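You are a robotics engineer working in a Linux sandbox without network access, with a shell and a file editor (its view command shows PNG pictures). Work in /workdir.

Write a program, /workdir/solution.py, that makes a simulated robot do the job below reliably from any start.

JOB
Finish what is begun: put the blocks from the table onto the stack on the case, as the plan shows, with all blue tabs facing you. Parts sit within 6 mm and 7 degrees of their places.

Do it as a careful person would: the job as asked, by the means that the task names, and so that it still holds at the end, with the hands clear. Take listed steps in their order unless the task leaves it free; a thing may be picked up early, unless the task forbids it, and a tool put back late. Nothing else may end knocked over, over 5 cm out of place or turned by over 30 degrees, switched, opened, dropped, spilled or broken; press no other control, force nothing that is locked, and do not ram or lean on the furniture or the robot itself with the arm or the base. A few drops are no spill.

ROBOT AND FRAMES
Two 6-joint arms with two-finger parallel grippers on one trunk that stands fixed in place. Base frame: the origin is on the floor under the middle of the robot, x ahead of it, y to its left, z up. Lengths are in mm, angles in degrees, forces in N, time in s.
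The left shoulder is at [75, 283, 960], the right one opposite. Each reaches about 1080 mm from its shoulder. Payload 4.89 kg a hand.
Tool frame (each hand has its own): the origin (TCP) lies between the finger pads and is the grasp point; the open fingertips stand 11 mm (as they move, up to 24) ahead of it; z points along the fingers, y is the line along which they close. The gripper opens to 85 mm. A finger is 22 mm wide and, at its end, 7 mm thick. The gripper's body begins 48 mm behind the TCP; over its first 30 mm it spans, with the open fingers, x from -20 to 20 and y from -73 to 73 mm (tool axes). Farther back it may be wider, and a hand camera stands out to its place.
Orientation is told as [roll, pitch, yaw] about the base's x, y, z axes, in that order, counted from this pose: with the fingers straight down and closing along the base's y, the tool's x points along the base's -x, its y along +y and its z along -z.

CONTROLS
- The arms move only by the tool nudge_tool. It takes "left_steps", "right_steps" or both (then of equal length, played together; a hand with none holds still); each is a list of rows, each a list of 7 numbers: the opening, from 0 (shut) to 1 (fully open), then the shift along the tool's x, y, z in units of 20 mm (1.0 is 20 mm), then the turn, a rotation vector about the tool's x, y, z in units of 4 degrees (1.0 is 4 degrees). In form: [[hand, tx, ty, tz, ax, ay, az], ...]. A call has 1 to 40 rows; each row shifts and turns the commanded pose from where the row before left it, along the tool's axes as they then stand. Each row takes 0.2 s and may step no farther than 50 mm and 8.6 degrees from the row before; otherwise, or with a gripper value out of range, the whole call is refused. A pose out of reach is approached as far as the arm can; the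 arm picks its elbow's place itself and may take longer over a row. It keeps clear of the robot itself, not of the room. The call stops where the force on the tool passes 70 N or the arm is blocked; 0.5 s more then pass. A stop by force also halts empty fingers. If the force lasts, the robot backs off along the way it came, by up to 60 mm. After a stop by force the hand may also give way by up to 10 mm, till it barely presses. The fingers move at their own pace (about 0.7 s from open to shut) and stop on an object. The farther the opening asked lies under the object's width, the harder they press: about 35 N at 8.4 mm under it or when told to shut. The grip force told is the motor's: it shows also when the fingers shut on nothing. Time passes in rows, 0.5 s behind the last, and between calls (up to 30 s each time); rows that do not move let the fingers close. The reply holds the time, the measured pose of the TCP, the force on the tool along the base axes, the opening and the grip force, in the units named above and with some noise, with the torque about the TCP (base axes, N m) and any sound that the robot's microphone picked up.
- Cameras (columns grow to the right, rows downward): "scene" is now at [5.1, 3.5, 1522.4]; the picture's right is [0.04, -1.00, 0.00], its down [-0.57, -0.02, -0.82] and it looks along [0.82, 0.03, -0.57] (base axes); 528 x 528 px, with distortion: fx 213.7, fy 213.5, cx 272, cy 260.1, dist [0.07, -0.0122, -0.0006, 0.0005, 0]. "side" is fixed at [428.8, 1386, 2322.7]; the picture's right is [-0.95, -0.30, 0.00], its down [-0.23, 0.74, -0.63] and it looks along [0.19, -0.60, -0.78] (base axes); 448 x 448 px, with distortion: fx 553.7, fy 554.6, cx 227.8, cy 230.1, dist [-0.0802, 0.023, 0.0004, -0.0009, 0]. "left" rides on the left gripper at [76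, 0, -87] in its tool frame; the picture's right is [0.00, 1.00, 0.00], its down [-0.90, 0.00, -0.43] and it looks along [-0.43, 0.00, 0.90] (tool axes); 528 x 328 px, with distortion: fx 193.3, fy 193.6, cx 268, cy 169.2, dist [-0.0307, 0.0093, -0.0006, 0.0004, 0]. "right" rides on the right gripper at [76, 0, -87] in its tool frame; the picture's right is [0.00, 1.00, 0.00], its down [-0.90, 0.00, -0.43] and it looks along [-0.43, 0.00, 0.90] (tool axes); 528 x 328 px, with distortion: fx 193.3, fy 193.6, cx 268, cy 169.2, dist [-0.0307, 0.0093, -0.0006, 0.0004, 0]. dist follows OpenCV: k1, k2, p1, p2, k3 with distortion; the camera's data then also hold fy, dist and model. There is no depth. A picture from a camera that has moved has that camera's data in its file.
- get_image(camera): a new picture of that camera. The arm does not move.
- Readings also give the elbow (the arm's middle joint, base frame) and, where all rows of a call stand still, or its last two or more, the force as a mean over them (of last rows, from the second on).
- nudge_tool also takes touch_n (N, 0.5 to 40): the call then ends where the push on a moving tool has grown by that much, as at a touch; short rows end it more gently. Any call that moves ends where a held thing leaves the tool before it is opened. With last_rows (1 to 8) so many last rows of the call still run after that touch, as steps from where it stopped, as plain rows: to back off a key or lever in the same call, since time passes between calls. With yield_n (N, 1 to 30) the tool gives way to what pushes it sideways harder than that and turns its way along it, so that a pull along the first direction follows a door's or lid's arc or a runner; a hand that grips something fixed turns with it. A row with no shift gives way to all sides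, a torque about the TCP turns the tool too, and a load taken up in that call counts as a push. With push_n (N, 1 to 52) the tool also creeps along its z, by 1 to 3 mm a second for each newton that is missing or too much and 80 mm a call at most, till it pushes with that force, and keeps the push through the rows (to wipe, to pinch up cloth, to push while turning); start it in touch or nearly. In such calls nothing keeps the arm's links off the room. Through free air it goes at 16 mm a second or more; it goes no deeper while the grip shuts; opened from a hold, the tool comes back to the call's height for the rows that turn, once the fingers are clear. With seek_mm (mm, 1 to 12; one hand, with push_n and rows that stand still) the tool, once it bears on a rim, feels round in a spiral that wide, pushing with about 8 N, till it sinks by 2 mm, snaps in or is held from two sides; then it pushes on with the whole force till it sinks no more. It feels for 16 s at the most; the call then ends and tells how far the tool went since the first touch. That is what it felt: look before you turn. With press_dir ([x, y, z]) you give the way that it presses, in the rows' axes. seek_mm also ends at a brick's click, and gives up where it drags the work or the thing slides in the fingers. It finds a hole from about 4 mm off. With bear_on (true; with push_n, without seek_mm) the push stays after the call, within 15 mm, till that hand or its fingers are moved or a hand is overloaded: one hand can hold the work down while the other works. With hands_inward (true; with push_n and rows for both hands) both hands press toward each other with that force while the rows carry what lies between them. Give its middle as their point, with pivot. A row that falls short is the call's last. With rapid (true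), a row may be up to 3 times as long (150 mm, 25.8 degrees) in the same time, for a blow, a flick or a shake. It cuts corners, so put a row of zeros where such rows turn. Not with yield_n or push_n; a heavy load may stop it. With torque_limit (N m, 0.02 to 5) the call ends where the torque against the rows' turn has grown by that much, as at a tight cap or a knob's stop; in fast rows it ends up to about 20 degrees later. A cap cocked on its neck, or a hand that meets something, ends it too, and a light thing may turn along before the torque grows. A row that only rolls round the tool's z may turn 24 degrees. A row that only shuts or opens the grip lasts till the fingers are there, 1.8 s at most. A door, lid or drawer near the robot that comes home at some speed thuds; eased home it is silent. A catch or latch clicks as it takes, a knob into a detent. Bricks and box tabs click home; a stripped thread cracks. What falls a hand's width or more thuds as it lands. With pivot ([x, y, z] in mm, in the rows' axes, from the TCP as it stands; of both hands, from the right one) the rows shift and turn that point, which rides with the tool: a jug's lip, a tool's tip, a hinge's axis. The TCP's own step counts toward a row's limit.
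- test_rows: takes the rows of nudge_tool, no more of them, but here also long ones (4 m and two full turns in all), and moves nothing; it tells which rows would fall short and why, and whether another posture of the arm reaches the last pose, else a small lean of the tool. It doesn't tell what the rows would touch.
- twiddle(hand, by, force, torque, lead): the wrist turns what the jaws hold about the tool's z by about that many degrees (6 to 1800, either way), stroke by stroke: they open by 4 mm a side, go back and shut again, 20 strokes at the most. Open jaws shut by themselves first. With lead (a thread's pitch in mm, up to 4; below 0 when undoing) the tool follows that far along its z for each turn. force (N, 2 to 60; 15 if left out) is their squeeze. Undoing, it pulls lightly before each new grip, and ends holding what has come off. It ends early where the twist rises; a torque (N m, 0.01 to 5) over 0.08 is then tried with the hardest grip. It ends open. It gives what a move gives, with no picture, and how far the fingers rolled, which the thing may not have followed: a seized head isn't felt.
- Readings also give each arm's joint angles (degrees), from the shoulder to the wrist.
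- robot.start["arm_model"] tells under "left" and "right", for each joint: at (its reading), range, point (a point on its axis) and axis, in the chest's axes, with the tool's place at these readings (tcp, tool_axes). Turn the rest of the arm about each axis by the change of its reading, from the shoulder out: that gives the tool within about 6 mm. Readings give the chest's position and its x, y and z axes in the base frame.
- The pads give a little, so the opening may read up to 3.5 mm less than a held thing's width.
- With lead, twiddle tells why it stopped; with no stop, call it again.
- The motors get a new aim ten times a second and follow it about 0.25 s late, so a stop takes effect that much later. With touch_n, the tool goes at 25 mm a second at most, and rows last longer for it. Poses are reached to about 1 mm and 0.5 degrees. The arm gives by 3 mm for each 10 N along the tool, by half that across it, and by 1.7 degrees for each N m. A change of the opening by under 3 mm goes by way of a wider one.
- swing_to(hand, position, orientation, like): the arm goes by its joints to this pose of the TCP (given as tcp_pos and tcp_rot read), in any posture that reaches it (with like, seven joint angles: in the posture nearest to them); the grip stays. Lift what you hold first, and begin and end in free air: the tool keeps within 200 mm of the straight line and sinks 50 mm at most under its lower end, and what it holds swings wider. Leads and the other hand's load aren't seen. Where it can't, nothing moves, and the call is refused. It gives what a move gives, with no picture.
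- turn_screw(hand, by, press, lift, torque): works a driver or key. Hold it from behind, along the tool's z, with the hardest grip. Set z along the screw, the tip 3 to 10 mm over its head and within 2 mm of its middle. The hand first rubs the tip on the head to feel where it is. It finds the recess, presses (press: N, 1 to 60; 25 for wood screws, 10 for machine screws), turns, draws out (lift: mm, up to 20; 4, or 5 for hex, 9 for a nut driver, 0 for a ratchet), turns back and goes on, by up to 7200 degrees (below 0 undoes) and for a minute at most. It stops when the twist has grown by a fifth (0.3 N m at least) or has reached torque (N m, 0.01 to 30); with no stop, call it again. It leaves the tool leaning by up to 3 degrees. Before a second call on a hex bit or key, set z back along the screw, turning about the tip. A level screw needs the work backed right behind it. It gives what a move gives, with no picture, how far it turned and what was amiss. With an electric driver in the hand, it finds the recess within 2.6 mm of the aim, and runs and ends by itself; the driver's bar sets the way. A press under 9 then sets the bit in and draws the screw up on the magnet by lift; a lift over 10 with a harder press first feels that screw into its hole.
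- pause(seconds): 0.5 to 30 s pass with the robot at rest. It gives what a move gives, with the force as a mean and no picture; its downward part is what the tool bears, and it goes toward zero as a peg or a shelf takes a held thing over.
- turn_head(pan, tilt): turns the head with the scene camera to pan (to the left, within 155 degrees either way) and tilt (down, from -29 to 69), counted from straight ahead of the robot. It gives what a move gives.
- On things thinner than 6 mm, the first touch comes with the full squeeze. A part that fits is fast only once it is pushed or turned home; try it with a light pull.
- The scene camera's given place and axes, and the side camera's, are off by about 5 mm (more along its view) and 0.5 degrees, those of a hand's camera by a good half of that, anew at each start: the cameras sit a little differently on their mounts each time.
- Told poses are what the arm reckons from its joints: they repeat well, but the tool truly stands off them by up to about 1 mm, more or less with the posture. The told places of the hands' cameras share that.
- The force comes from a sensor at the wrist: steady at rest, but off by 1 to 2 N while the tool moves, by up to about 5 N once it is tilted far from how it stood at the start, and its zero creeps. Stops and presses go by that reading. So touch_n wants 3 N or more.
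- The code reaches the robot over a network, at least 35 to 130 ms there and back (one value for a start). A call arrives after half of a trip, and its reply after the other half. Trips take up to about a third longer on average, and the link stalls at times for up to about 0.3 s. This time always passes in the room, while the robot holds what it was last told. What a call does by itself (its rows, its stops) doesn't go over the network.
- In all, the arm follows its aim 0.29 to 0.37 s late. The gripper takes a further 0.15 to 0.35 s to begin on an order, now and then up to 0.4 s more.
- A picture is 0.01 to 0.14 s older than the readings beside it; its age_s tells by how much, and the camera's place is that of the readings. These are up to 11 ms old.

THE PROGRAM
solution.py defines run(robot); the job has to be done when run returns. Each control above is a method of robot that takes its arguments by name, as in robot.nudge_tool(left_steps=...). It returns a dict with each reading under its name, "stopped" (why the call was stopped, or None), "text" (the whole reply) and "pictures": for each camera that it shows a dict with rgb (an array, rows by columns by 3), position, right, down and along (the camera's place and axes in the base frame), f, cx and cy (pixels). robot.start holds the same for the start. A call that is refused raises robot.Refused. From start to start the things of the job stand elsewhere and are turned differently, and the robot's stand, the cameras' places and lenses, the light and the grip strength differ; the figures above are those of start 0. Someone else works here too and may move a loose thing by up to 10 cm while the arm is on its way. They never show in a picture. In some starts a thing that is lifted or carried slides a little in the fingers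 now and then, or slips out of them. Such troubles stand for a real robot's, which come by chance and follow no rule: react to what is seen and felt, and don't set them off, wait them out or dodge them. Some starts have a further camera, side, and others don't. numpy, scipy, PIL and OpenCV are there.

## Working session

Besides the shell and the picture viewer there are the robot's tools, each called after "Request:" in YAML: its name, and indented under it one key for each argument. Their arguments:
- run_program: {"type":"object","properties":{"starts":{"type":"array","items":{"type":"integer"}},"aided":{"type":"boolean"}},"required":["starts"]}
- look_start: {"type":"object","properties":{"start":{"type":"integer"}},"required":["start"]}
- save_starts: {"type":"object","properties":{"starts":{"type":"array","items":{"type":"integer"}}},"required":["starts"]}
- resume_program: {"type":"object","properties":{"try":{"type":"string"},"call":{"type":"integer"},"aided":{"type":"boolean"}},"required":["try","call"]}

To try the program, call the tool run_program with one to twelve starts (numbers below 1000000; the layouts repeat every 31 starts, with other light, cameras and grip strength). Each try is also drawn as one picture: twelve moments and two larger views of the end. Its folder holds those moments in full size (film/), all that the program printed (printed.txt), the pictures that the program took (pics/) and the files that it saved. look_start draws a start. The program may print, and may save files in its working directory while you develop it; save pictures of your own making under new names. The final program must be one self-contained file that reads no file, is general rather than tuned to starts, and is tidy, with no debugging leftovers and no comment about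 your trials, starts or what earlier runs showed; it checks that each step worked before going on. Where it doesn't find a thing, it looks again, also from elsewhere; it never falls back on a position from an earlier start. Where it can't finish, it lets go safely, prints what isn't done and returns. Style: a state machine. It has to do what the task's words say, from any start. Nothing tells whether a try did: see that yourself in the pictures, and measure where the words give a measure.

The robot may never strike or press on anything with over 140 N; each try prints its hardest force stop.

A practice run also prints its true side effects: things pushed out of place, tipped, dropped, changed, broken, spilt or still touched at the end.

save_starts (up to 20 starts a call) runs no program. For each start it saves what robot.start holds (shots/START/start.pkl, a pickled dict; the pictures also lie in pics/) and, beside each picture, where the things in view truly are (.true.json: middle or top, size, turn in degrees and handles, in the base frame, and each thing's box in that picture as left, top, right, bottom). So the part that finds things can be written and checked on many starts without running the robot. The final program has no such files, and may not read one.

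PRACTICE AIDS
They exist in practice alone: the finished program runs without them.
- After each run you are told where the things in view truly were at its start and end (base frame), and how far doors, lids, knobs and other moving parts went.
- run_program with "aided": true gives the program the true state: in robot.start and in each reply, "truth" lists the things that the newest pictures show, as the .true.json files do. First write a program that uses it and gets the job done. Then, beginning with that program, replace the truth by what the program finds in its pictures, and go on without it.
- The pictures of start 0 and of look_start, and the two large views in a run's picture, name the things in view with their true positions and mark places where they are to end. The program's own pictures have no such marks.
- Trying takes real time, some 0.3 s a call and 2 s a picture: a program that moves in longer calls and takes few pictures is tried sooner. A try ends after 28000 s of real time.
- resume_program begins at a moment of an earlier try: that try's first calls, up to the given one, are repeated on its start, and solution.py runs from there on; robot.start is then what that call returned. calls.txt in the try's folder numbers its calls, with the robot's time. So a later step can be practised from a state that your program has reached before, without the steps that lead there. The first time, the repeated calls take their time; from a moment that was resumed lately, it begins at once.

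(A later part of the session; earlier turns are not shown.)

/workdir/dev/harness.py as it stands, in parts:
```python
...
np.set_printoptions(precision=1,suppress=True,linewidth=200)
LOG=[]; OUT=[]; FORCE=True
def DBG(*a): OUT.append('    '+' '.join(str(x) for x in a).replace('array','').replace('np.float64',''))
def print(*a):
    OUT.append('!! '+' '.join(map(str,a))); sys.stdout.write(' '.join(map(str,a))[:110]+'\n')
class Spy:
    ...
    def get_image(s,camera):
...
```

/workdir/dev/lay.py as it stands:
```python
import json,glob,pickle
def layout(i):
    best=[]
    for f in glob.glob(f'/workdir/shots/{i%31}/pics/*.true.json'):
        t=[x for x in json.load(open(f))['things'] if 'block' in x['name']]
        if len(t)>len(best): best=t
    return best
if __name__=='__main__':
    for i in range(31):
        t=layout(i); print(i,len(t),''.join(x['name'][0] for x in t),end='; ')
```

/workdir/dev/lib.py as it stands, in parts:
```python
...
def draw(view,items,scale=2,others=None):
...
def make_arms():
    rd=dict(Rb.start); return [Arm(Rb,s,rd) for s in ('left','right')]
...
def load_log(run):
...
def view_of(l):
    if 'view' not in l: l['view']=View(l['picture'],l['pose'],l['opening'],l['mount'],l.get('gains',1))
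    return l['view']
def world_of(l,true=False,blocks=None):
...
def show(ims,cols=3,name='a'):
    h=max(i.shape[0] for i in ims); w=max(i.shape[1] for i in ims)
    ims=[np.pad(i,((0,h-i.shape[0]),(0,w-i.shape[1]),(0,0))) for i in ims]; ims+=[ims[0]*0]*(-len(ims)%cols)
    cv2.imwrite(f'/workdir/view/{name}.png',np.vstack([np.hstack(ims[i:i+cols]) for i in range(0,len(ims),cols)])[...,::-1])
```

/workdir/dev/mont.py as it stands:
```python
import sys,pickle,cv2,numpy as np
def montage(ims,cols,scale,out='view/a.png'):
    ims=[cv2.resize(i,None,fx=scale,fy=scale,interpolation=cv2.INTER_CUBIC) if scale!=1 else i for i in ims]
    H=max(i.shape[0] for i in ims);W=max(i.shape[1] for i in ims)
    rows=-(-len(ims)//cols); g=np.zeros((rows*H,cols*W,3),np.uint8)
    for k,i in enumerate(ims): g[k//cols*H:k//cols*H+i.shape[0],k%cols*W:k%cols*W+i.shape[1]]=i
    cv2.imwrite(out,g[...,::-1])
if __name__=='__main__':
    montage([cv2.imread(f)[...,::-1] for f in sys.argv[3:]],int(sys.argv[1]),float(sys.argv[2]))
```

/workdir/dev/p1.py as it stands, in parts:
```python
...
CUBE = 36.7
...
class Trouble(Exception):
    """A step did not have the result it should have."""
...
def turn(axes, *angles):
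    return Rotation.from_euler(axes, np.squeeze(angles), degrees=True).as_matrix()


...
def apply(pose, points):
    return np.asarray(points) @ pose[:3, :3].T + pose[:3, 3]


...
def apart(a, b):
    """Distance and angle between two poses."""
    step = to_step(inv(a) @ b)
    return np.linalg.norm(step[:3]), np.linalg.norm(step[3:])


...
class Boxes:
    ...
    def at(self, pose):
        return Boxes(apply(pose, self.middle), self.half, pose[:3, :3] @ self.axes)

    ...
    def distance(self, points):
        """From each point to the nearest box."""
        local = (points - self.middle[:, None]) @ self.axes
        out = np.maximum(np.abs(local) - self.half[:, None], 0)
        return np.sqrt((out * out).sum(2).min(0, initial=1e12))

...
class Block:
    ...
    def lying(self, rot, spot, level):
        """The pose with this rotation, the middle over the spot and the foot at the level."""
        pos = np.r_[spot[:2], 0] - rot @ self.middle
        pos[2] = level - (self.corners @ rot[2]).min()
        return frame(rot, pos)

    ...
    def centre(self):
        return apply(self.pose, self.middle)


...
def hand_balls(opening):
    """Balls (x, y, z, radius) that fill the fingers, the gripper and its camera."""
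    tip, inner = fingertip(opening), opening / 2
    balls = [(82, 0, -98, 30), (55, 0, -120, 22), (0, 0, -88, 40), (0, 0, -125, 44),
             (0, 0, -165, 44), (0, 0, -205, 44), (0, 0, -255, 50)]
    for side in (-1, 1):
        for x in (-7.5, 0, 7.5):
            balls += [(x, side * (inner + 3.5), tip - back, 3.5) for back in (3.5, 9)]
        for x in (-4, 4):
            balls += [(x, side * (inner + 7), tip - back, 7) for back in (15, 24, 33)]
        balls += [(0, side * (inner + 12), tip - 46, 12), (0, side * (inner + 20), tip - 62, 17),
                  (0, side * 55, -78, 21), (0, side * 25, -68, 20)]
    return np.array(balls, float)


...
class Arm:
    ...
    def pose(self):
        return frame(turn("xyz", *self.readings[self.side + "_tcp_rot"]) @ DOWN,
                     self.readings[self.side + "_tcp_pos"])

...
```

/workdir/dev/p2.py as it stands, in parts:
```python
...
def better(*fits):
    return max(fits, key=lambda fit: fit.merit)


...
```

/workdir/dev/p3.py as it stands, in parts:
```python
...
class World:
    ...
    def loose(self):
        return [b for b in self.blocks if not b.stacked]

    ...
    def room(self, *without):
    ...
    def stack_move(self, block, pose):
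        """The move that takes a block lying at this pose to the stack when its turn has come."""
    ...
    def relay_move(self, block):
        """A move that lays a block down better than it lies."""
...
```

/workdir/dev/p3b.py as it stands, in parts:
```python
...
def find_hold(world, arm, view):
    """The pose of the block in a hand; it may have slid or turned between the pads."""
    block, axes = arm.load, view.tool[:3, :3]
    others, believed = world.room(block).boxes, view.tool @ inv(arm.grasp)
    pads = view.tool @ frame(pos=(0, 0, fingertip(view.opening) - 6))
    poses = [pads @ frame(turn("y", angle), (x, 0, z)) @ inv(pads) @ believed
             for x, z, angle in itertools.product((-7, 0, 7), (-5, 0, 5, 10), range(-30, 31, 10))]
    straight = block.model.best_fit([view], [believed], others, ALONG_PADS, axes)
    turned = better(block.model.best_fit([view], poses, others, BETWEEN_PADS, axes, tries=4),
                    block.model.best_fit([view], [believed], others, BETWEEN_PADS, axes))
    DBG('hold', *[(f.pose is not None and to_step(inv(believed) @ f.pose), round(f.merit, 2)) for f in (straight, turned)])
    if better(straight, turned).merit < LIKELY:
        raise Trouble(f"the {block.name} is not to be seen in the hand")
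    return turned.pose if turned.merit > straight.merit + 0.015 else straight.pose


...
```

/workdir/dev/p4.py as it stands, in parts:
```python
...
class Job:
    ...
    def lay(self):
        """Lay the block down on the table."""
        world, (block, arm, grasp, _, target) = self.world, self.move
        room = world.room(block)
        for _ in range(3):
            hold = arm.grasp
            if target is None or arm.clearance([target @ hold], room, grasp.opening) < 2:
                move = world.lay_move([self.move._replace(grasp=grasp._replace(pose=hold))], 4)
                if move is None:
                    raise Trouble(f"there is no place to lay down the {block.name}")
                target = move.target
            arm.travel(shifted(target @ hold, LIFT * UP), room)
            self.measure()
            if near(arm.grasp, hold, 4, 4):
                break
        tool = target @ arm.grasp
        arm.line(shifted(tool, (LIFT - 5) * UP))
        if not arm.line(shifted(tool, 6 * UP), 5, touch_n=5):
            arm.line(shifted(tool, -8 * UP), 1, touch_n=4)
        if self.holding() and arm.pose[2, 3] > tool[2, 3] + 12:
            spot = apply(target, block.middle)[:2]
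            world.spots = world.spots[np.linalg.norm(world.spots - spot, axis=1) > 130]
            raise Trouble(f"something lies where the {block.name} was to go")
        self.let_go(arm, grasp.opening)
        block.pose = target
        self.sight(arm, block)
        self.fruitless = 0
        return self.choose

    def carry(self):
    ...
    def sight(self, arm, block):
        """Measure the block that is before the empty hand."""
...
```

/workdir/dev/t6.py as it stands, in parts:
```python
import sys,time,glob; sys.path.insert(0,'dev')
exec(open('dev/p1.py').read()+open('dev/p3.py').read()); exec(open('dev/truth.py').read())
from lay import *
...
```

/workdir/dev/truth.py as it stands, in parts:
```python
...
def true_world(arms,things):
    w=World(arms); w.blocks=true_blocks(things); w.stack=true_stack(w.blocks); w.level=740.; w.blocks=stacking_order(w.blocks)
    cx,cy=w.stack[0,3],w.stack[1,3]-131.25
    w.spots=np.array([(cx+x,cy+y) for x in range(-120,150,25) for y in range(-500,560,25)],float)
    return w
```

```bash
cd /workdir; sed -n 24,70p runs/013_start126/out.txt | cut -c1-170; grep -n "" runs/013_start126/calls.txt | sed -n 30,48p | cut -c1-200; echo; sed -n 360,398p runs/013_start128/out.txt | cut -c1-170
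```

```text
    find blue 60 0.64
    find white 60 0.69
    find yellow 60 0.68
    find pink 60 0.67
    find teal 60 0.73
    find red 60 0.62
    find orange 60 0.69
choose t=40.8 
approach t=40.8 red right 62.0
    pic 10 truth-belief [ 4.3 -1.6 -2.9] 75.0 0
    sight red [ 0.4 -4.6 -3.3 -0.   0.  -0.4] 0.79
take t=76.4 red right 62.0
!! take: the fingers missed the red block of column 6, row 5
recover t=86.1 red right 62.0
survey t=89.5 
    pic 11
    pic 12
    pic 13
    pic 14
    pic 15
    pic 16
    pic 17
    pic 18
    track [-0.4 -1.6 -1.4 -0.  -0.  -0. ] 0.56
    check green [-0.1  0.4  0.1 -0.  -0.5  0. ] 0.74
    check purple [ 1.1  2.4  2.9 -0.  -0.3  0. ] 0.67
    check red [ 0.1 -0.4  0.1 -0.  -0.2  0. ] 0.72
    find blue 1 0.7
    find white 1 0.8
    find yellow 1 0.76
    find pink 1 0.73
    find teal 1 0.75
    find red 1 0.68
    find orange 1 0.79
choose t=126.5 
approach t=126.5 red right 24.0
    pic 19 truth-belief [-0.1 -0.8  2. ] 74.0 0
    sight red [-0.6 -0.3  1.   0.   0.  -0.4] 0.78
take t=136.1 red right 24.0
lift t=143.3 red right 24.0
    pic 20 truth-belief [ 0.4 -1.   1.3] 74.0 0
    hold (([ 0.1, -0.4,  0.6, -0. ,  0. , -0. ]), (0.79)) (([ 0.1, -0.4,  0.6, -0. ,  0. ,  0. ]), (0.79))
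lay t=147.0 red right 24.0
    pic 21 truth-belief [ 0.  -0.6 -0.1] 60.0 0
    hold (([ 0.2,  0.4,  0.5, -0. ,  0. ,  0. ]), (0.79)) (([ 0.2,  0.4,  0.5, -0.3,  0. ,  0. ]), (0.79))
    nudge 161.2 [761.7, -674.8, 803.9] [-0.1, -0.3, 1.0] 4.3 stopped in row 11 (right hand): the force on the tool changed by as much as was asked; the commanded pose now
    pic 22 truth-belief [ 0.2 -0.4 -2.4] 60.0 0
30:30 39.9 s nudge_tool
31:31 40.8 s nudge_tool
32:32 40.9 s get_image
33:33 75.5 s nudge_tool
34:34 76.4 s nudge_tool
35:35 76.5 s get_image
36:36 78.2 s nudge_tool
37:37 80.7 s nudge_tool
38:38 83.1 s nudge_tool
39:39 84.2 s nudge_tool
40:40 86.1 s nudge_tool
41:41 87.6 s nudge_tool
42:42 89.5 s nudge_tool
43:43 94.1 s nudge_tool
44:44 97.0 s nudge_tool
45:45 97.9 s nudge_tool
46:46 98.0 s get_image
47:47 100.3 s nudge_tool
48:48 101.2 s nudge_tool

    pic 100
    pic 101
    track [ 0.5  1.9  0.9  0.  -0.   0. ] 0.57
    check green [-0.5  1.7  0.5 -0.  -0.1  0. ] 0.71
    check purple [ 0.8 -0.2 -0.  -0.   0.6 -0. ] 0.65
    check red [ 1.5  0.1 -1.7 -0.   0.7  0. ] 0.66
    check blue [-0.4 -1.3 -0.  -0.   0.6 -0.1] 0.68
    check white [-0.7  0.4  0.4 -0.   0.7  0. ] 0.76
    check yellow [-0.8 -1.3 -0.7 -0.   1.8 -0. ] 0.68
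    check pink [-0.2 -1.6 -1.7 -0.  -0.5  0. ] 0.74
    check teal [-0.   0.4  0.2 -0.1 -0.5  0.1] 0.75
    check red [-0.1 -0.1  0.1 -0.   0.2  0.1] 0.75
    check orange [-1.2 -0.6  3.4  0.   0.5 -0. ] 0.02
    find orange 0 0.38
    find orange 0 0.38
    find orange 0 0.38
choose t=844.0 
approach t=844.0 teal right 18.0
    pic 102 truth-belief [ 1.8  1.2 -1.2] -91.0 90
    track [-1.5 -2.8 -0.2 -0.   0.   0. ] 0.54
    check teal [-1.5 -1.9 -1.3 -0.1 -0.1  0.1] 0.7
take t=858.1 teal right 18.0
straighten t=865.5 teal right 18.0
    pic 103 truth-belief [ 0.3 -0.7  0.6] -91.0 90
    hold (([-0.3,  0.2,  0.7, -0. ,  0. , -0. ]), (0.69)) (([-0.3,  0.1,  0.5, -0. ,  0.1,  0. ]), (0.69))
    track [ 0.4  1.   0.4 -0.   0.   0. ] 0.49
seat t=872.4 teal right 18.0
    nudge 874.0 [752.9, -235.8, 967.5] [3.9, -0.9, 1.3] 4.5  
    nudge 876.2 [752.9, -235.9, 967.5] [3.8, -1.0, 1.1] 4.5  
    nudge 879.6 [752.8, -235.8, 966.2] [3.1, -0.9, 1.7] 4.5  
    nudge 883.1 [752.8, -235.8, 966.1] [2.6, -0.7, 1.6] 4.5  
    nudge 886.5 [752.5, -235.9, 965.3] [2.1, -0.5, 3.2] 4.5  
    nudge 889.9 [752.6, -235.9, 965.2] [2.1, -0.7, 2.7] 4.5  
    nudge 893.3 [752.4, -235.9, 965.0] [2.6, 0.0, 5.8] 4.5  
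release t=893.3 teal right 18.0
    pic 104 truth-belief [ 2.2 -0.6  0.3] -91.0 90
    track [-0.3 -0.7 -0.7 -0.   0.   0. ] 0.47
    check teal [-0.8 -0.   0.3 -0.  -0.3  0. ] 0.7
choose t=898.1 teal right 18.0
```

```bash
cd /workdir; cat > dev/t27.py <<'E'
exec(open('/workdir/dev/lib.py').read())
L=load_log('013_start126')
l=L[10]; w=world_of(l); v=view_of(l)
print(l['pose'], l['opening'], w.cur.pose, w.level)
print([ (t['name'],t.get('centre'),t.get('yaw')) for t in l['truth']])
t0=time.time()
m=w.relay_move(w.cur); print(time.time()-t0); print(m.grasp.pose, m.grasp.point, m.entry)
print(w.cur.pose@m.entry)
ims=[draw(v,[w.cur.solid.at(w.cur.pose)])]
l2=L[19]; w2=world_of(l2); ims.append(draw(view_of(l2),[w2.cur.solid.at(w2.cur.pose)]))
print([ (t['name'],t.get('centre'),t.get('yaw')) for t in l2['truth']])
show(ims,1)
E
python dev/t27.py
```

```text
[[   0.17    0.96    0.2  1010.4 ]
 [   0.62   -0.26    0.74 -370.2 ]
 [   0.77   -0.     -0.64  799.9 ]
 [   0.      0.      0.      1.  ]] 62.4 [[   0.26   -0.97    0.   1014.62]
 [   0.97    0.26    0.   -359.54]
 [  -0.     -0.      1.    761.21]
 [   0.      0.      0.      1.  ]] 742.4122351918809
[('square block', [793.0, -313.0, 857.0], -90.0), ('l-shaped block', [793.0, -219.0, 857.0], -90.0), ('l-shaped block', [793.0, -107.0, 857.0], -90.0), ('zigzag block', [885.0, 113.0, 765.0], 64.0), ('zigzag block', [753.0, 318.0, 765.0], 27.0), ('t-shaped block', [740.0, 163.0, 765.0], -168.0), ('l-shaped block', [919.0, 280.0, 765.0], 117.0), ('t-shaped block', [849.0, -549.0, 765.0], -120.0), ('l-shaped block', [1037.0, -366.0, 765.0], 75.0), ('straight block', [669.0, -538.0, 765.0], 87.0), ('small aluminium case', [793.0, -200.0, 780.0], -90.0), ('notebook', [1210.0, -560.0, 746.0], -10.0), ('mug', [1210.0, -750.0,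 787.0], -50.0)]
0.09660482406616211
[[ 0.64 -0.    0.77 24.75]
 [-0.   -1.    0.    0.  ]
 [ 0.77 -0.   -0.64 10.7 ]
 [ 0.    0.    0.    1.  ]] [37.5  0.   0. ] [[ 0.64 -0.    0.77 24.75]
 [ 0.   -1.    0.    0.  ]
 [ 0.77  0.   -0.64 10.7 ]
 [ 0.    0.    0.    1.  ]]
[[   0.17    0.97    0.2  1021.02]
 [   0.62   -0.26    0.74 -335.63]
 [   0.77    0.     -0.64  771.91]
 [   0.      0.      0.      1.  ]]
[('square block', [793.0, -313.0, 857.0], -90.0), ('l-shaped block', [793.0, -219.0, 857.0], -90.0), ('l-shaped block', [793.0, -107.0, 857.0], -90.0), ('zigzag block', [885.0, 113.0, 765.0], 64.0), ('zigzag block', [753.0, 318.0, 765.0], 27.0), ('t-shaped block', [740.0, 163.0, 765.0], -168.0), ('l-shaped block', [919.0, 280.0, 765.0], 117.0), ('t-shaped block', [849.0, -549.0, 765.0], -120.0), ('l-shaped block', [1037.0, -365.0, 765.0], 74.0), ('straight block', [669.0, -538.0, 765.0], 87.0), ('small aluminium case', [793.0, -200.0, 780.0], -90.0), ('notebook', [1210.0, -560.0, 746.0], -10.0), ('mug', [1210.0, -750.0, 787.0], -50.0)]
```

View /workdir/view/a.png

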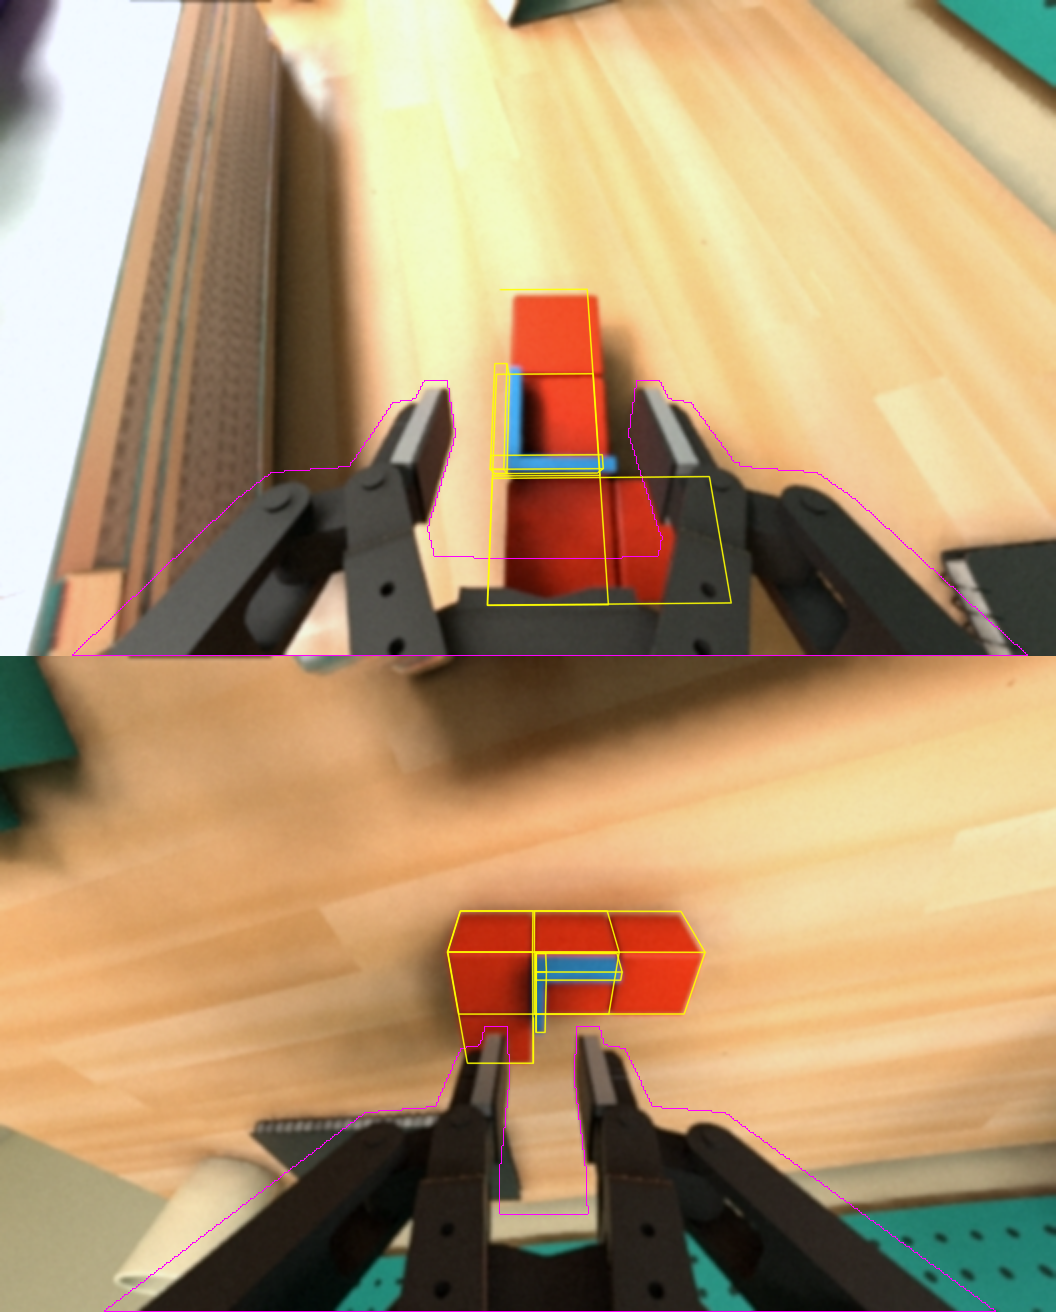

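```bash
cd /workdir; cat > solution.py <<'E'
def run(robot):
    s=robot.start
    print({k:s[k] for k in s if k.startswith('right')})
    robot.get_image(camera='right')
    robot.get_image(camera='scene')
    r=robot.pause(seconds=2)
    print({k:r[k] for k in r if k.startswith('right')})
E
```

```text
(no output)
```

Request:
resume_program:
  try: "013_start126"
  call: 39
  aided: true

```text
start 126: the program ran to its end; ended at 87 s after 3 calls; force stops 0; side effects: wall red l is still touched; picture: runs/014_start126/film.png
truly, at the start (base frame, mm): square block middle [793.0, -313.0, 857.0], turned -90.0 degrees; l-shaped block middle [793.0, -219.0, 857.0], turned -90.0 degrees; l-shaped block middle [793.0, -107.0, 857.0], turned -90.0 degrees; zigzag block middle [885.0, 113.0, 765.0], turned 64.0 degrees; zigzag block middle [753.0, 318.0, 765.0], turned 27.0 degrees; t-shaped block middle [740.0, 163.0, 765.0], turned -168.0 degrees; l-shaped block middle [919.0, 280.0, 765.0], turned 117.0 degrees; t-shaped block middle [849.0, -549.0, 765.0], turned -120.0 degrees; l-shaped block middle [1037.0, -366.0, 765.0], turned 75.0 degrees; straight block middle [669.0, -538.0, 765.0], turned 87.0 degrees; small aluminium case middle [793.0, -200.0, 780.0], turned -90.0 degrees
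truly, at the end (base frame, mm): square block middle [793.0, -313.0, 857.0], turned -90.0 degrees; l-shaped block middle [793.0, -219.0, 857.0], turned -90.0 degrees; l-shaped block middle [793.0, -107.0, 857.0], turned -90.0 degrees; zigzag block middle [885.0, 113.0, 765.0], turned 64.0 degrees; zigzag block middle [753.0, 318.0, 765.0], turned 27.0 degrees; t-shaped block middle [740.0, 163.0, 765.0], turned -168.0 degrees; l-shaped block middle [919.0, 280.0, 765.0], turned 117.0 degrees; t-shaped block middle [849.0, -549.0, 765.0], turned -120.0 degrees; l-shaped block middle [1037.0, -365.0, 765.0], turned 74.0 degrees; straight block middle [669.0, -538.0, 765.0], turned 87.0 degrees; small aluminium case middle [793.0, -200.0, 780.0], turned -90.0 degrees; notebook middle [1210.0, -560.0, 746.0], turned -10.0 degrees; mug middle [1210.0, -750.0, 787.0], turned -50.0 degrees
{'right_tcp_pos': [1025.4, -336.3, 769.2], 'right_tcp_rot': [0.4, 50.2, -105.3], 'right_contact_force': [-0.6, -0.1, -2.7], 'right_mean force': [-0.6, -0.18, -2.62], 'right_torque': [0.32, -0.11, -0.09], 'right_opening': 46.7, 'right_gripper_force': 37.6, 'right_joint angles': [-14.3, 86.0, 0.0, 14.2, 101.9, 39.8, 92.0], 'right_elbow': [472.0, -518.0, 990.0], "right joints allow a turn about the tool's z of": [80.0, -260.0]}
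{'right_tcp_pos': [1025.4, -336.3, 769.2], 'right_tcp_rot': [0.4, 50.2, -105.4], 'right_contact_force': [-0.6, -0.3, -2.9], 'right_mean force': [-0.65, -0.26, -2.66], 'right_torque': [0.38, -0.11, -0.08], 'right_opening': 46.7, 'right_gripper_force': 36.7, 'right_joint angles': [-14.3, 86.0, 0.0, 14.2, 101.9, 39.9, 92.0], 'right_elbow': [472.0, -518.0, 990.0]}
```

```bash
cd /workdir; ls runs/014_start126/pics runs/014_start126/film; python -c "
import cv2,glob
f=sorted(glob.glob('runs/014_start126/pics/*right.png'))[-1]
im=cv2.imread(f); cv2.imwrite('view/a.png',cv2.resize(im,None,fx=2,fy=2,interpolation=cv2.INTER_CUBIC))"
```

```text
runs/014_start126/film:
00_0s.png
01_6s.png
02_13s.png
03_19s.png
04_26s.png
05_33s.png
06_33s.png
07_40s.png
08_76s.png
09_81s.png
10_84s.png
11_87s.png

runs/014_start126/pics:
049_right.json
049_right.png
050_scene.json
050_scene.png
```

View /workdir/view/a.png

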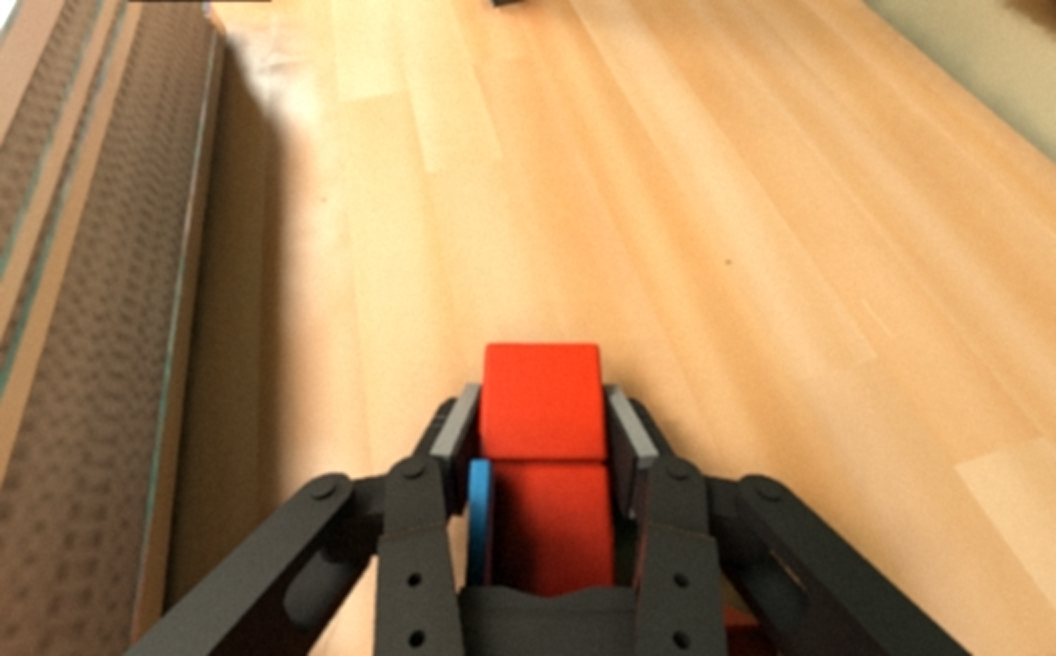

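```bash
cd /workdir; cat > dev/t28.py <<'E'
import re,glob,numpy as np
n=0
for f in sorted(glob.glob('runs/01[0-3]*/out.txt')):
    L=open(f).read().split('\n'); st=''
    for i,l in enumerate(L):
        if l and l[0] not in ' !': st=l
        if l.startswith('    hold'):
            v=[float(x) for x in re.findall(r'-?\d+\.?\d*',l)]
            if len(v)!=14: print(f,st,l); continue
            n+=1
            if v[13]>v[6]+0.01 and np.linalg.norm(v[10:13])>2.5: print(f[5:18],st,'|',v[:3],v[6],'|',v[7:13],v[13],'|',L[i-1].strip()[:60])
print(n)
E
python dev/t28.py | cut -c1-220; cat dev/t4.py
```

```text
010_start101/ lower t=204.2 white left 18.0 | [-1.7, 0.4, -0.3] 0.58 | [-2.5, 0.3, -0.7, -0.0, 5.0, 0.0] 0.78 | pic 22 truth-belief [ 2.7  1.8 -0.4] -86.0 90
010_start101/ lower t=425.0 teal right 18.0 | [-2.5, 0.3, -1.2] 0.55 | [-3.4, 0.3, -1.1, -0.0, 2.6, 0.0] 0.64 | pic 40 truth-belief [1.7 2.1 0.2] -87.0 90
010_start101/ lower t=559.3 orange right 18.0 | [-1.2, -1.5, -8.3] 0.71 | [-1.6, 0.0, -1.9, 0.0, 7.9, -0.0] 0.78 | pic 50 truth-belief [5.4 1.8 0.3] -85.0 90
010_start101/ lower t=559.3 orange right 18.0 | [-0.0, 0.1, 0.1] 0.75 | [-0.3, 0.2, -1.1, -0.0, -4.0, 0.0] 0.8 | pic 51 truth-belief [ 1.1  0.6 -0.1] -93.0 90
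010_start102/ lower t=129.2 blue left 18.0 | [1.4, -0.6, -3.3] 0.57 | [1.3, -0.0, -0.4, -0.0, -3.3, 0.0] 0.7 | pic 16 truth-belief [ 1.7 -0.5 -0.1] -93.0 90
010_start102/ lower t=520.8 orange right 18.0 | [-1.9, 0.3, 2.7] 0.69 | [-2.6, 0.2, -0.4, -0.0, 4.0, -0.0] 0.77 | pic 49 truth-belief [ 2.7  1.  -0.2] -86.0 90
010_start104/ lower t=532.8 orange right 18.0 | [-1.2, -1.5, -6.0] 0.68 | [-2.0, 0.1, -0.5, 0.0, 3.9, 0.0] 0.81 | pic 49 truth-belief [3.  2.4 0.2] -85.0 90
010_start105/ lower t=535.1 orange right 18.0 | [0.4, -1.2, -4.8] 0.72 | [-0.3, -0.9, -0.9, 0.0, 3.3, -0.0] 0.74 | pic 45 truth-belief [1.2 0.4 0.1] -90.0 90
010_start105/ lower t=535.1 orange right 18.0 | [-0.1, 0.1, -0.9] 0.7 | [-0.9, 0.0, 4.2, -0.0, 4.1, 0.0] 0.75 | pic 46 truth-belief [-3.5  1.2  1.3] -89.0 90
010_start106/ lower t=136.7 blue left 18.0 | [0.3, -0.6, -4.9] 0.62 | [-0.2, 0.5, -1.0, -0.0, -3.2, 0.0] 0.73 | pic 16 truth-belief [ 3.5 -0.4  1.1] -93.0 90
010_start106/ lower t=424.7 teal right 18.0 | [1.3, 0.2, -0.1] 0.61 | [0.9, 0.0, -0.4, 0.0, -3.2, 0.0] 0.66 | pic 39 truth-belief [ 2.5 -1.1  0.1] -93.0 90
010_start110/ straighten t=203.4 blue right 18.0 | [-1.1, -0.3, 2.0] 0.54 | [-4.6, -0.3, -0.4, -0.0, 7.0, 0.0] 0.7 | pic 20 truth-belief [-0.5  3.   0.1] -91.0 90
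010_start111/ lay t=93.2 yellow left 62.0 | [0.1, -2.0, -4.1] 0.65 | [0.0, -0.1, -4.0, 4.7, 0.0, -0.0] 0.82 | pic 12 truth-belief [ 0.2  0.3 -4.1] 180.0 5
010_start111/ lower t=278.0 yellow left 18.0 | [1.5, 0.5, -0.5] 0.61 | [-0.2, 0.2, -1.3, 0.0, 2.9, 0.0] 0.74 | pic 28 truth-belief [ 3.1 -0.2  0.1] -87.0 90
010_start112/ lower t=331.3 white left 18.0 | [-1.1, 0.6, -1.1] 0.69 | [-0.8, 0.6, -1.4, 0.0, 3.1, -0.0] 0.77 | pic 39 truth-belief [ 2.5  0.3 -1. ] -88.0 90
010_start112/ lower t=675.3 orange right 18.0 | [-0.0, 0.1, -1.9] 0.69 | [-0.7, 0.1, 1.7, 0.0, 2.9, 0.0] 0.79 | pic 68 truth-belief [ 0.3 -0.1  1.2] -88.0 90
011_start118/ lower t=135.7 blue left 18.0 | [1.1, 0.1, -7.8] 0.56 | [1.4, 0.1, -2.1, -0.0, -6.5, 0.0] 0.75 | pic 16 truth-belief [ 4.2 -0.6  0.2] -96.0 90
011_start118/ lower t=208.3 white left 18.0 | [-2.4, 0.3, -0.1] 0.64 | [-1.8, 0.3, -0.9, -0.0, 4.1, 0.0] 0.79 | pic 21 truth-belief [ 1.8  1.7 -0.1] -86.0 90
011_start118/ lower t=639.0 red right 18.0 | [-1.1, -0.0, -12.2] 0.59 | [-1.3, 0.1, -7.7, -0.0, -3.8, 0.0] 0.74 | pic 67 truth-belief [ 8.3  1.7 -1.6] -93.0 88
011_start119/ lower t=202.5 white left 18.0 | [5.1, -0.2, -5.7] 0.63 | [4.9, -0.2, -6.5, -0.0, -4.1, 0.0] 0.75 | pic 21 truth-belief [ 4.8 -4.   0.2] -95.0 88
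012_start1201 lift t=134.7 blue left 18.0 | [0.8, 0.3, -4.8] 0.57 | [1.2, 0.2, -1.0, -0.0, -4.2, -0.0] 0.76 | pic 15
012_start1203 lower t=135.8 blue left 18.0 | [-0.6, -0.2, -5.0] 0.59 | [-0.7, 0.2, -2.4, -0.0, -3.0, 0.0] 0.7 | pic 16
012_start1203 lower t=205.0 white left 18.0 | [-2.3, 0.2, -1.1] 0.61 | [-2.3, 0.3, -0.4, -0.0, 4.7, 0.0] 0.79 | pic 21
012_start1203 lift t=550.3 orange right 18.0 | [-1.3, 0.1, -4.9] 0.71 | [-1.9, 0.2, -2.4, -0.0, 3.7, 0.0] 0.82 | pic 48
012_start1204 lay t=86.0 teal right 62.0 | [0.0, 0.6, -4.9] 0.51 | [-0.0, 0.6, -9.2, 13.0, -0.0, 0.0] 0.86 | pic 12
012_start1204 lower t=532.5 orange right 18.0 | [5.0, -0.0, -1.1] 0.67 | [6.0, 0.0, -3.8, 0.0, -4.5, -0.0] 0.79 | pic 50
012_start1207 lift t=167.3 blue left 18.0 | [-0.1, -0.2, -0.7] 0.66 | [-0.3, -0.0, 0.6, -0.0, -2.8, 0.0] 0.72 | pic 19
012_start1207 lower t=177.4 blue left 18.0 | [0.8, -0.1, -1.9] 0.62 | [1.9, 0.0, -1.3, 0.0, -3.0, -0.0] 0.74 | pic 20
012_start1210 lower t=197.7 white left 18.0 | [-1.6, 0.1, -2.3] 0.61 | [-1.6, 0.3, -1.6, -0.0, 4.2, 0.0] 0.79 | pic 21
012_start1214 lower t=501.1 orange right 18.0 | [-1.2, 0.0, -7.8] 0.7 | [-1.9, 0.2, -3.6, -0.0, 3.5, 0.0] 0.82 | pic 45
013_start121/ lower t=319.9 yellow left 18.0 | [-0.2, -0.0, -1.9] 0.47 | [-1.8, 0.4, -1.0, 0.0, 5.4, 0.0] 0.71 | pic 35 truth-belief [2.7 0.4 0.8] -86.0 90
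013_start122/ lay t=131.1 teal right 62.0 | [-0.1, 2.0, -4.5] 0.71 | [0.1, 0.1, -3.8, -3.9, -0.0, -0.0] 0.81 | pic 16 truth-belief [ 0.7  0.3 -4.5] -60.0 4
013_start122/ lower t=176.5 blue left 18.0 | [-0.3, 0.0, -1.3] 0.53 | [2.0, -0.1, -0.6, -0.0, -5.5, 0.0] 0.74 | pic 20 truth-belief [ 2.9 -1.8 -0.6] -96.0 90
013_start126/ lower t=339.0 white right 18.0 | [-2.7, 0.3, -1.6] 0.61 | [-2.9, 0.4, -0.2, 0.0, 6.2, -0.0] 0.78 | pic 41 truth-belief [2.7 2.2 0.2] -85.0 90
013_start129/ lay t=479.3 teal right 62.0 | [2.6, 0.1, -2.8] 0.57 | [-0.7, 0.1, -3.1, 0.0, 5.0, -0.0] 0.69 | pic 48 truth-belief [-0.3  0.  -1. ] 90.0 5
013_start129/ lower t=666.9 orange right 18.0 | [-0.9, -0.1, -4.6] 0.64 | [-4.7, -0.1, -4.1, -0.0, 9.0, -0.0] 0.81 | pic 63 truth-belief [ 8.4  3.9 -0. ] -82.0 89
013_start130/ lay t=262.3 blue left 62.0 | [0.1, -2.5, -3.1] 0.61 | [0.1, -0.5, -3.6, 3.3, 0.0, 0.0] 0.78 | pic 32 truth-belief [ 0.4 -0.  -2.2] 0.0 4
013_start132/ lower t=179.0 blue left 18.0 | [-0.0, 0.3, 0.4] 0.58 | [2.2, 0.1, -0.2, -0.0, -3.6, 0.0] 0.72 | pic 20 truth-belief [ 2.  -1.4  0.8] -93.0 90
013_start132/ lift t=329.4 white left 62.0 | [-0.0, 0.3, 1.1] 0.49 | [0.0, -5.8, 14.7, 18.7, -0.0, 0.0] 0.55 | pic 36 truth-belief [ -2.4   2.1 -12.7] -89.0 165
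013_start132/ lay t=333.3 white left 62.0 | [0.0, -0.1, 0.1] 0.53 | [0.0, 1.2, -4.6, -4.7, -0.0, 0.0] 0.58 | pic 37 truth-belief [ -1.3  -0.1 -28.7] -90.0 160
013_start132/ lay t=333.3 white left 62.0 | [0.0, 0.1, -0.2] 0.53 | [0.1, 0.7, -2.5, -2.7, -0.0, 0.0] 0.55 | pic 38 truth-belief [ -0.7  -0.3 -23.9] -90.0 165
1034
exec(open('dev/lib.py').read())
class Rb: start=pickle.load(open('shots/0/start.pkl','rb'))
rd=dict(Rb.start); arms=[Arm(Rb,s,rd) for s in ('left','right')]
for i in range(int(sys.argv[1])):
    w=true_world(arms,layout(i)); print(i,end=': ')
    for b in w.loose():
        if not w.stack_move(b,b.pose):
            t=time.time(); m=w.relay_move(b)
            if m: b.pose=m.target
            print(b.colour,m and m.grasp.opening,round(time.time()-t,1),end='; ')
print()
for b in w.loose():
    s=w.way_down(b); print(b.colour,round(w.spread(b),2),np.array(s).round(1).tolist()); b.stacked=True; b.pose=w.place(b,0,s[-1][1])
```

```bash
cd /workdir; python - <<'E'
import re
def sub(f,a,b):
    s=open(f).read(); assert s.count(a)==1,(f,a,s.count(a)); open(f,'w').write(s.replace(a,b))
sub('dev/p1.py',"""                  (0, side * 55, -78, 21), (0, side * 25, -68, 20)]""","""                  (0, side * 9, tip - 50, 16), (0, side * 55, -78, 21), (0, side * 25, -68, 20)]""")
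sub('dev/p3b.py',"""    return turned.pose if turned.merit > straight.merit + 0.015 else straight.pose
""","""    doubt = 0.01 + 0.004 * apart(believed, better(straight, turned).pose)[1]
    return turned.pose if turned.merit > straight.merit + doubt else straight.pose
""")
sub('dev/p4.py',"""                if move is None:
                    raise Trouble(f"there is no place to lay down the {block.name}")
""","""                if move is None:
                    print(f"lay: there is no place for the {block.name}")
                    return self.give_up
""")
sub('dev/p4.py',"tool[2, 3] + 12:","tool[2, 3] + CUBE / 2:")
sub('dev/p4.py',"axis=1) > 130]","axis=1) > 100]")
sub('dev/p4.py',"""        block.pose = target
        self.sight(arm, block)
        self.fruitless = 0
        return self.choose
""","""        block.pose = target
        self.sight(arm, block)
        self.fruitless = 0
        return self.survey if self.move.target is None else self.choose
""")
sub('dev/harness.py','FORCE=True','FORCE=False')
E
time python dev/t4.py 31
```

```text
0: red 24.0 0.3; 1: red 62.0 0.1; 2: red 24.0 0.4; 3: blue 62.0 0.1; 4: 5: 6: red 24.0 0.4; 7: red 62.0 0.1; 8: blue 62.0 0.1; red 64.0 0.3; 9: red 62.0 0.2; 10: red 64.0 0.4; 11: teal 24.0 0.6; 12: 13: red 62.0 0.2; 14: red 62.0 0.1; 15: red 24.0 0.4; orange 62.0 0.4; 16: teal 64.0 0.3; 17: teal 62.0 0.1; 18: yellow 62.0 0.2; 19: red 62.0 0.1; 20: red 62.0 0.1; orange 62.0 0.1; 21: red 62.0 0.1; orange 62.0 0.3; 22: blue 62.0 0.1; orange 62.0 0.2; 23: teal 62.0 0.1; 24: orange 62.0 0.3; 25: red 62.0 0.2; 26: teal 62.0 0.1; 27: red 62.0 0.1; 28: 29: blue 62.0 0.1; teal 62.0 0.1; 30: 
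blue -1.35 [[37.5, 1.9], [0.0, -0.9]]
white 1.39 [[75.0, 3.6], [37.5, -1.0], [0.0, 1.4]]
yellow -1.58 [[75.0, -4.2], [37.5, -4.2], [0.0, -1.6]]
pink -1.76 [[75.0, -4.5], [37.5, -4.5], [0.0, -1.8]]
teal 1.61 [[37.5, 4.4], [0.0, 1.6]]
red 0.0 [[37.5, 0.2], [0.0, 0.0]]
orange 0.0 [[37.5, -2.8], [0.0, 0.0]]
real	0m10.912s
user	0m10.862s
sys	0m0.105s
```

```bash
cd /workdir; cat dev/lay.py dev/truth.py; python - <<'E'
import sys; sys.path.insert(0,'dev')
from lay import layout
import pickle
for i in (2,33,0,31):
    print(i,str(layout(i))[:600]); s=pickle.load(open(f'shots/{i}/start.pkl','rb')); print(s['chest position'],s['chest axes'],s['left_tcp_pos'],s['right_tcp_pos'])
E
```

```text
import json,glob,pickle
def layout(i):
    best=[]
    for f in glob.glob(f'/workdir/shots/{i%31}/pics/*.true.json'):
        t=[x for x in json.load(open(f))['things'] if 'block' in x['name']]
        if len(t)>len(best): best=t
    return best
if __name__=='__main__':
    for i in range(31):
        t=layout(i); print(i,len(t),''.join(x['name'][0] for x in t),end='; ')
PLAN=[('red',[(6,0),(7,0),(6,1),(7,1)],(7,0)),('green',[(3,0),(4,0),(5,0),(3,1)],(4,0)),('purple',[(0,0),(1,0),(2,0),(2,1)],(1,0)),
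('yellow',[(1,1),(1,2),(2,2),(2,3)],(1,2)),('blue',[(4,1),(4,2),(3,2),(3,3)],(4,2)),('white',[(5,1),(5,2),(5,3),(6,2)],(5,2)),
('pink',[(0,1),(0,2),(0,3),(1,3)],(0,2)),('teal',[(7,2),(7,3),(7,4),(6,3)],(7,3)),('red',[(4,3),(4,4),(5,4),(6,4)],(5,4)),('orange',[(0,4),(1,4),(2,4),(3,4)],(1,4))]
def true_blocks(things):
    out=[]
    for (c,cells,tab),t in zip(PLAN,things):
        b=Block(c,cells,tab)
        R=turn('z',t['yaw'])@turn('x',t['tilt'])
        mid=(b.corners.max(0)+b.corners.min(0))/2
        b.pose=frame(R,np.array(t['centre'])-R@mid); b.stacked=t['tilt']>80
        out.append(b)
    return out
def true_stack(blocks):
    T=blocks[1].pose@inv(blocks[1].slot)
    x=round(T[0,3]/50)*50; y=round((T[1,3]-3.5*PITCH)/50)*50+3.5*PITCH
    T[:3,3]=[x,y,820+CUBE/2]
    return T
def true_room(blocks,stack,skip=()):
    bx=Boxes([[3.5*PITCH,-CUBE/2-40,0]],[[190,40,110]]).at(stack)
    for b in blocks:
        if b not in skip: bx=bx+b.solid.at(b.pose)
    return Room(740,bx)
def true_world(arms,things):
    w=World(arms); w.blocks=true_blocks(things); w.stack=true_stack(w.blocks); w.level=740.; w.blocks=stacking_order(w.blocks)
    cx,cy=w.stack[0,3],w.stack[1,3]-131.25
    w.spots=np.array([(cx+x,cy+y) for x in range(-120,150,25) for y in range(-500,560,25)],float)
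    return w
2 [{'name': 'square block', 'centre': [793.0, -313.0, 857.0], 'size': [74.0, 74.0, 50.0], 'yaw': -90.0, 'tilt': 90, 'foot_top_z': [820.0, 894.0], 'box': [330, 174, 361, 215]}, {'name': 'l-shaped block', 'centre': [793.0, -219.0, 857.0], 'size': [112.0, 74.0, 50.0], 'yaw': -90.0, 'tilt': 90, 'foot_top_z': [820.0, 894.0], 'box': [302, 200, 340, 241]}, {'name': 'l-shaped block', 'centre': [793.0, -107.0, 857.0], 'size': [112.0, 74.0, 50.0], 'yaw': -90.0, 'tilt': 90, 'foot_top_z': [820.0, 894.0], 'box': [297, 217, 313, 242]}, {'name': 'zigzag block', 'centre': [885.0, 113.0, 765.0], 'size': [74.0, 1
[0.1, -0.0, 960.0] [[1.0, -0.0004, 0.0], [0.0004, 1.0, 0.0], [0.0, 0.0, 1.0]] [642.9, 147.5, 1038.6] [629.3, -268.1, 1118.2]
33 [{'name': 'square block', 'centre': [793.0, -313.0, 857.0], 'size': [74.0, 74.0, 50.0], 'yaw': -90.0, 'tilt': 90, 'foot_top_z': [820.0, 894.0], 'box': [330, 174, 361, 215]}, {'name': 'l-shaped block', 'centre': [793.0, -219.0, 857.0], 'size': [112.0, 74.0, 50.0], 'yaw': -90.0, 'tilt': 90, 'foot_top_z': [820.0, 894.0], 'box': [302, 200, 340, 241]}, {'name': 'l-shaped block', 'centre': [793.0, -107.0, 857.0], 'size': [112.0, 74.0, 50.0], 'yaw': -90.0, 'tilt': 90, 'foot_top_z': [820.0, 894.0], 'box': [297, 217, 313, 242]}, {'name': 'zigzag block', 'centre': [885.0, 113.0, 765.0], 'size': [74.0, 1
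[-0.0, -0.1, 960.1] [[1.0, -0.0004, 0.0], [0.0004, 1.0, 0.0], [0.0, 0.0, 1.0]] [547.6, 122.0, 1123.1] [516.9, -216.8, 1063.4]
0 [{'name': 'square block', 'centre': [793.0, -13.0, 857.0], 'size': [74.0, 74.0, 50.0], 'yaw': -90.0, 'tilt': 90, 'foot_top_z': [820.0, 894.0], 'box': [240, 158, 259, 186]}, {'name': 'l-shaped block', 'centre': [794.0, 81.0, 857.0], 'size': [112.0, 74.0, 50.0], 'yaw': -90.0, 'tilt': 90, 'foot_top_z': [820.0, 894.0], 'box': [231, 179, 251, 209]}, {'name': 'l-shaped block', 'centre': [794.0, 193.0, 857.0], 'size': [112.0, 74.0, 50.0], 'yaw': -90.0, 'tilt': 90, 'foot_top_z': [820.0, 894.0], 'box': [221, 194, 241, 233]}, {'name': 'zigzag block', 'centre': [834.0, 654.0, 765.0], 'size': [74.0, 112.0
[-0.0, 0.1, 960.2] [[1.0, -0.0004, 0.0], [0.0004, 1.0, 0.0], [0.0, 0.0, 1.0]] [535.5, 338.0, 1040.1] [548.6, -115.4, 1038.9]
31 [{'name': 'square block', 'centre': [793.0, -13.0, 857.0], 'size': [74.0, 74.0, 50.0], 'yaw': -90.0, 'tilt': 90, 'foot_top_z': [820.0, 894.0], 'box': [240, 158, 259, 186]}, {'name': 'l-shaped block', 'centre': [794.0, 81.0, 857.0], 'size': [112.0, 74.0, 50.0], 'yaw': -90.0, 'tilt': 90, 'foot_top_z': [820.0, 894.0], 'box': [231, 179, 251, 209]}, {'name': 'l-shaped block', 'centre': [794.0, 193.0, 857.0], 'size': [112.0, 74.0, 50.0], 'yaw': -90.0, 'tilt': 90, 'foot_top_z': [820.0, 894.0], 'box': [221, 194, 241, 233]}, {'name': 'zigzag block', 'centre': [834.0, 654.0, 765.0], 'size': [74.0, 112.0
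[0.1, -0.0, 960.0] [[1.0, -0.0004, 0.0], [0.0004, 1.0, 0.0], [0.0, 0.0, 1.0]] [585.7, 374.5, 1044.0] [557.7, -55.0, 1041.0]
```

```bash
cd /workdir; cat > dev/t29.py <<'E'
exec(open('dev/lib.py').read())
arms=make_arms(); k=int(sys.argv[1]); J=float(sys.argv[2]); A=float(sys.argv[3]); rng=np.random.default_rng(k); n=0; bad=[]; rel=0
for rep in range(3):
  for i in range(31):
    w=true_world(arms,layout(i))
    for b in w.loose():
        for _ in range(30):
            d=rng.uniform(-J,J,2)
            if np.linalg.norm(d)>J: continue
            p=b.lying(turn('z',rng.uniform(-A,A))@b.pose[:3,:3],b.centre()[:2]+d,740)
            if w.room(b).boxes.distance(apply(p,b.skin)).min()>8: b.pose=p; break
    for b in w.loose():
        n+=1
        if not w.stack_move(b,b.pose):
            m=w.relay_move(b); rel+=1
            if m: b.pose=m.target
            else: bad.append((i,b.colour,b.centre()[:2].round().tolist(),round(min(np.linalg.norm(b.centre()[:2]-a.model.base[:2]) for a in arms))))
print(n,rel,len(bad),bad)
E
(python dev/t29.py 0 6 4 > /tmp/a & python dev/t29.py 1 100 40 > /tmp/b; wait); cat /tmp/a /tmp/b; python dev/t29.py 2 20 180
```

```text
651 97 0 []
651 147 6 [(8, 'blue', [1018.0, 200.0], 983), (8, 'red', [1153.0, -273.0], 1103), (15, 'red', [1069.0, 25.0], 1084), (16, 'teal', [1131.0, -257.0], 1083), (15, 'red', [1043.0, 50.0], 1051), (26, 'teal', [1146.0, -150.0], 1119)]
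651 100 1 [(29, 'blue', [955.0, 212.0], 918)]
```

```bash
cd /workdir; for f in dev/p1.py dev/p2.py dev/p2b.py dev/p3.py dev/p3b.py dev/p4.py; do awk -v f=$f 'length>100 && !/DBG\(/{print f":"NR": "$0}' $f; done; python -m pyflakes --version; python -m pycodestyle --version; which ruff flake8 black
```

```text
dev/p2.py:116:     return cv2.remap(image, spots, None, cv2.INTER_LINEAR).reshape(pixels.shape[:-1] + image.shape[2:])
dev/p2.py:244:         rates = np.c_[push, np.radians(np.cross(apply(inv(pose), edges.point), push)), ~edges.crease]
dev/p2.py:263:                 step = np.linalg.solve(weighted @ rates + stiffness, weighted @ shift - stiffness @ gone)
dev/p2b.py:57:     strokes = colours((0.3, 0.45, 0.6), (0.74, 0.8, 0.86)), colours((0.14, 0.2, 0.26), (0.4, 0.55, 0.7))
dev/p2b.py:74:     masks = [ndimage.binary_closing(np.abs(chroma(view.raw * gains)) * view.usable > 0.5, np.ones((3, 3)))
dev/p3.py:35:     for (cube, across), angle in itertools.product(free_faces(block), np.radians(range(0, 360, 10))):
dev/p3.py:51:     for (point, across, width, opening), lean in itertools.product(sites, np.radians(range(-45, 50, 5))):
dev/p3.py:99:                                                        self.place(b) @ frame(pos=b.middle), *CROOKED)]
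dev/p3.py:193:                 cost = np.linalg.norm(tool[:3, 3] - arm.model.base) - 5 * min(gap, 20) - 40 * sees_stack
dev/p3.py:246:         if tool[2, 2] > -0.4 or (apply(tool, balls[:, :3])[:, 2] - balls[:, 3]).min() < self.level + 4:
dev/p3.py:250:         reach = np.min([np.linalg.norm(self.spots - a.model.base[:2], axis=1) for a in self.arms], 0)
dev/p3.py:255:             poses = [block.lying(turn("z", yaw) @ rest, spot, self.level) for yaw in range(0, 360, 30)]
dev/p3.py:267:         """The first of these holds that can lay its block down well, or less awkwardly than this."""
dev/p3b.py:31:             mask[share > 0.5] = hidden.first_hit(view.eye, view.rays(view.flatten(pixels[:, ::-1])))[0] < 0
dev/p3b.py:51:         best = better(best, Model.of((block, block.slot)).best_fit(views, poses, world.board, STANDING))
dev/p3b.py:55:                 if b.model.best_fit(views, [best.pose @ b.slot], world.board, STANDING).merit > LIKELY]
dev/p3b.py:108:                for votes, _, point in sightings(views, block.colour, world.board)[:3] if votes > 1.5]
dev/p3b.py:136:         for (_, view, point), rest, level in itertools.product(seen, group, (world.level, world.case_top())):
dev/p3b.py:184:         shown = sample(view.usable, pixels) * (boxes.first_hit(view.eye, unit(points - view.eye))[0] < 0)
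dev/p3b.py:187:     labels, _ = ndimage.label(ndimage.distance_transform_edt(table.reshape(grid[0].shape), 25) >= 100)
dev/p4.py:319:             poses = [shifted(block.pose, (x, y, 0)) for x, y in itertools.product((0, -8, 8), repeat=2)]
python3.13: No module named pyflakes
python3.13: No module named pycodestyle
which: no ruff in (/usr/local/sbin:/usr/local/bin:/usr/sbin:/usr/bin:/sbin:/bin)
which: no flake8 in (/usr/local/sbin:/usr/local/bin:/usr/sbin:/usr/bin:/sbin:/bin)
which: no black in (/usr/local/sbin:/usr/local/bin:/usr/sbin:/usr/bin:/sbin:/bin)
```

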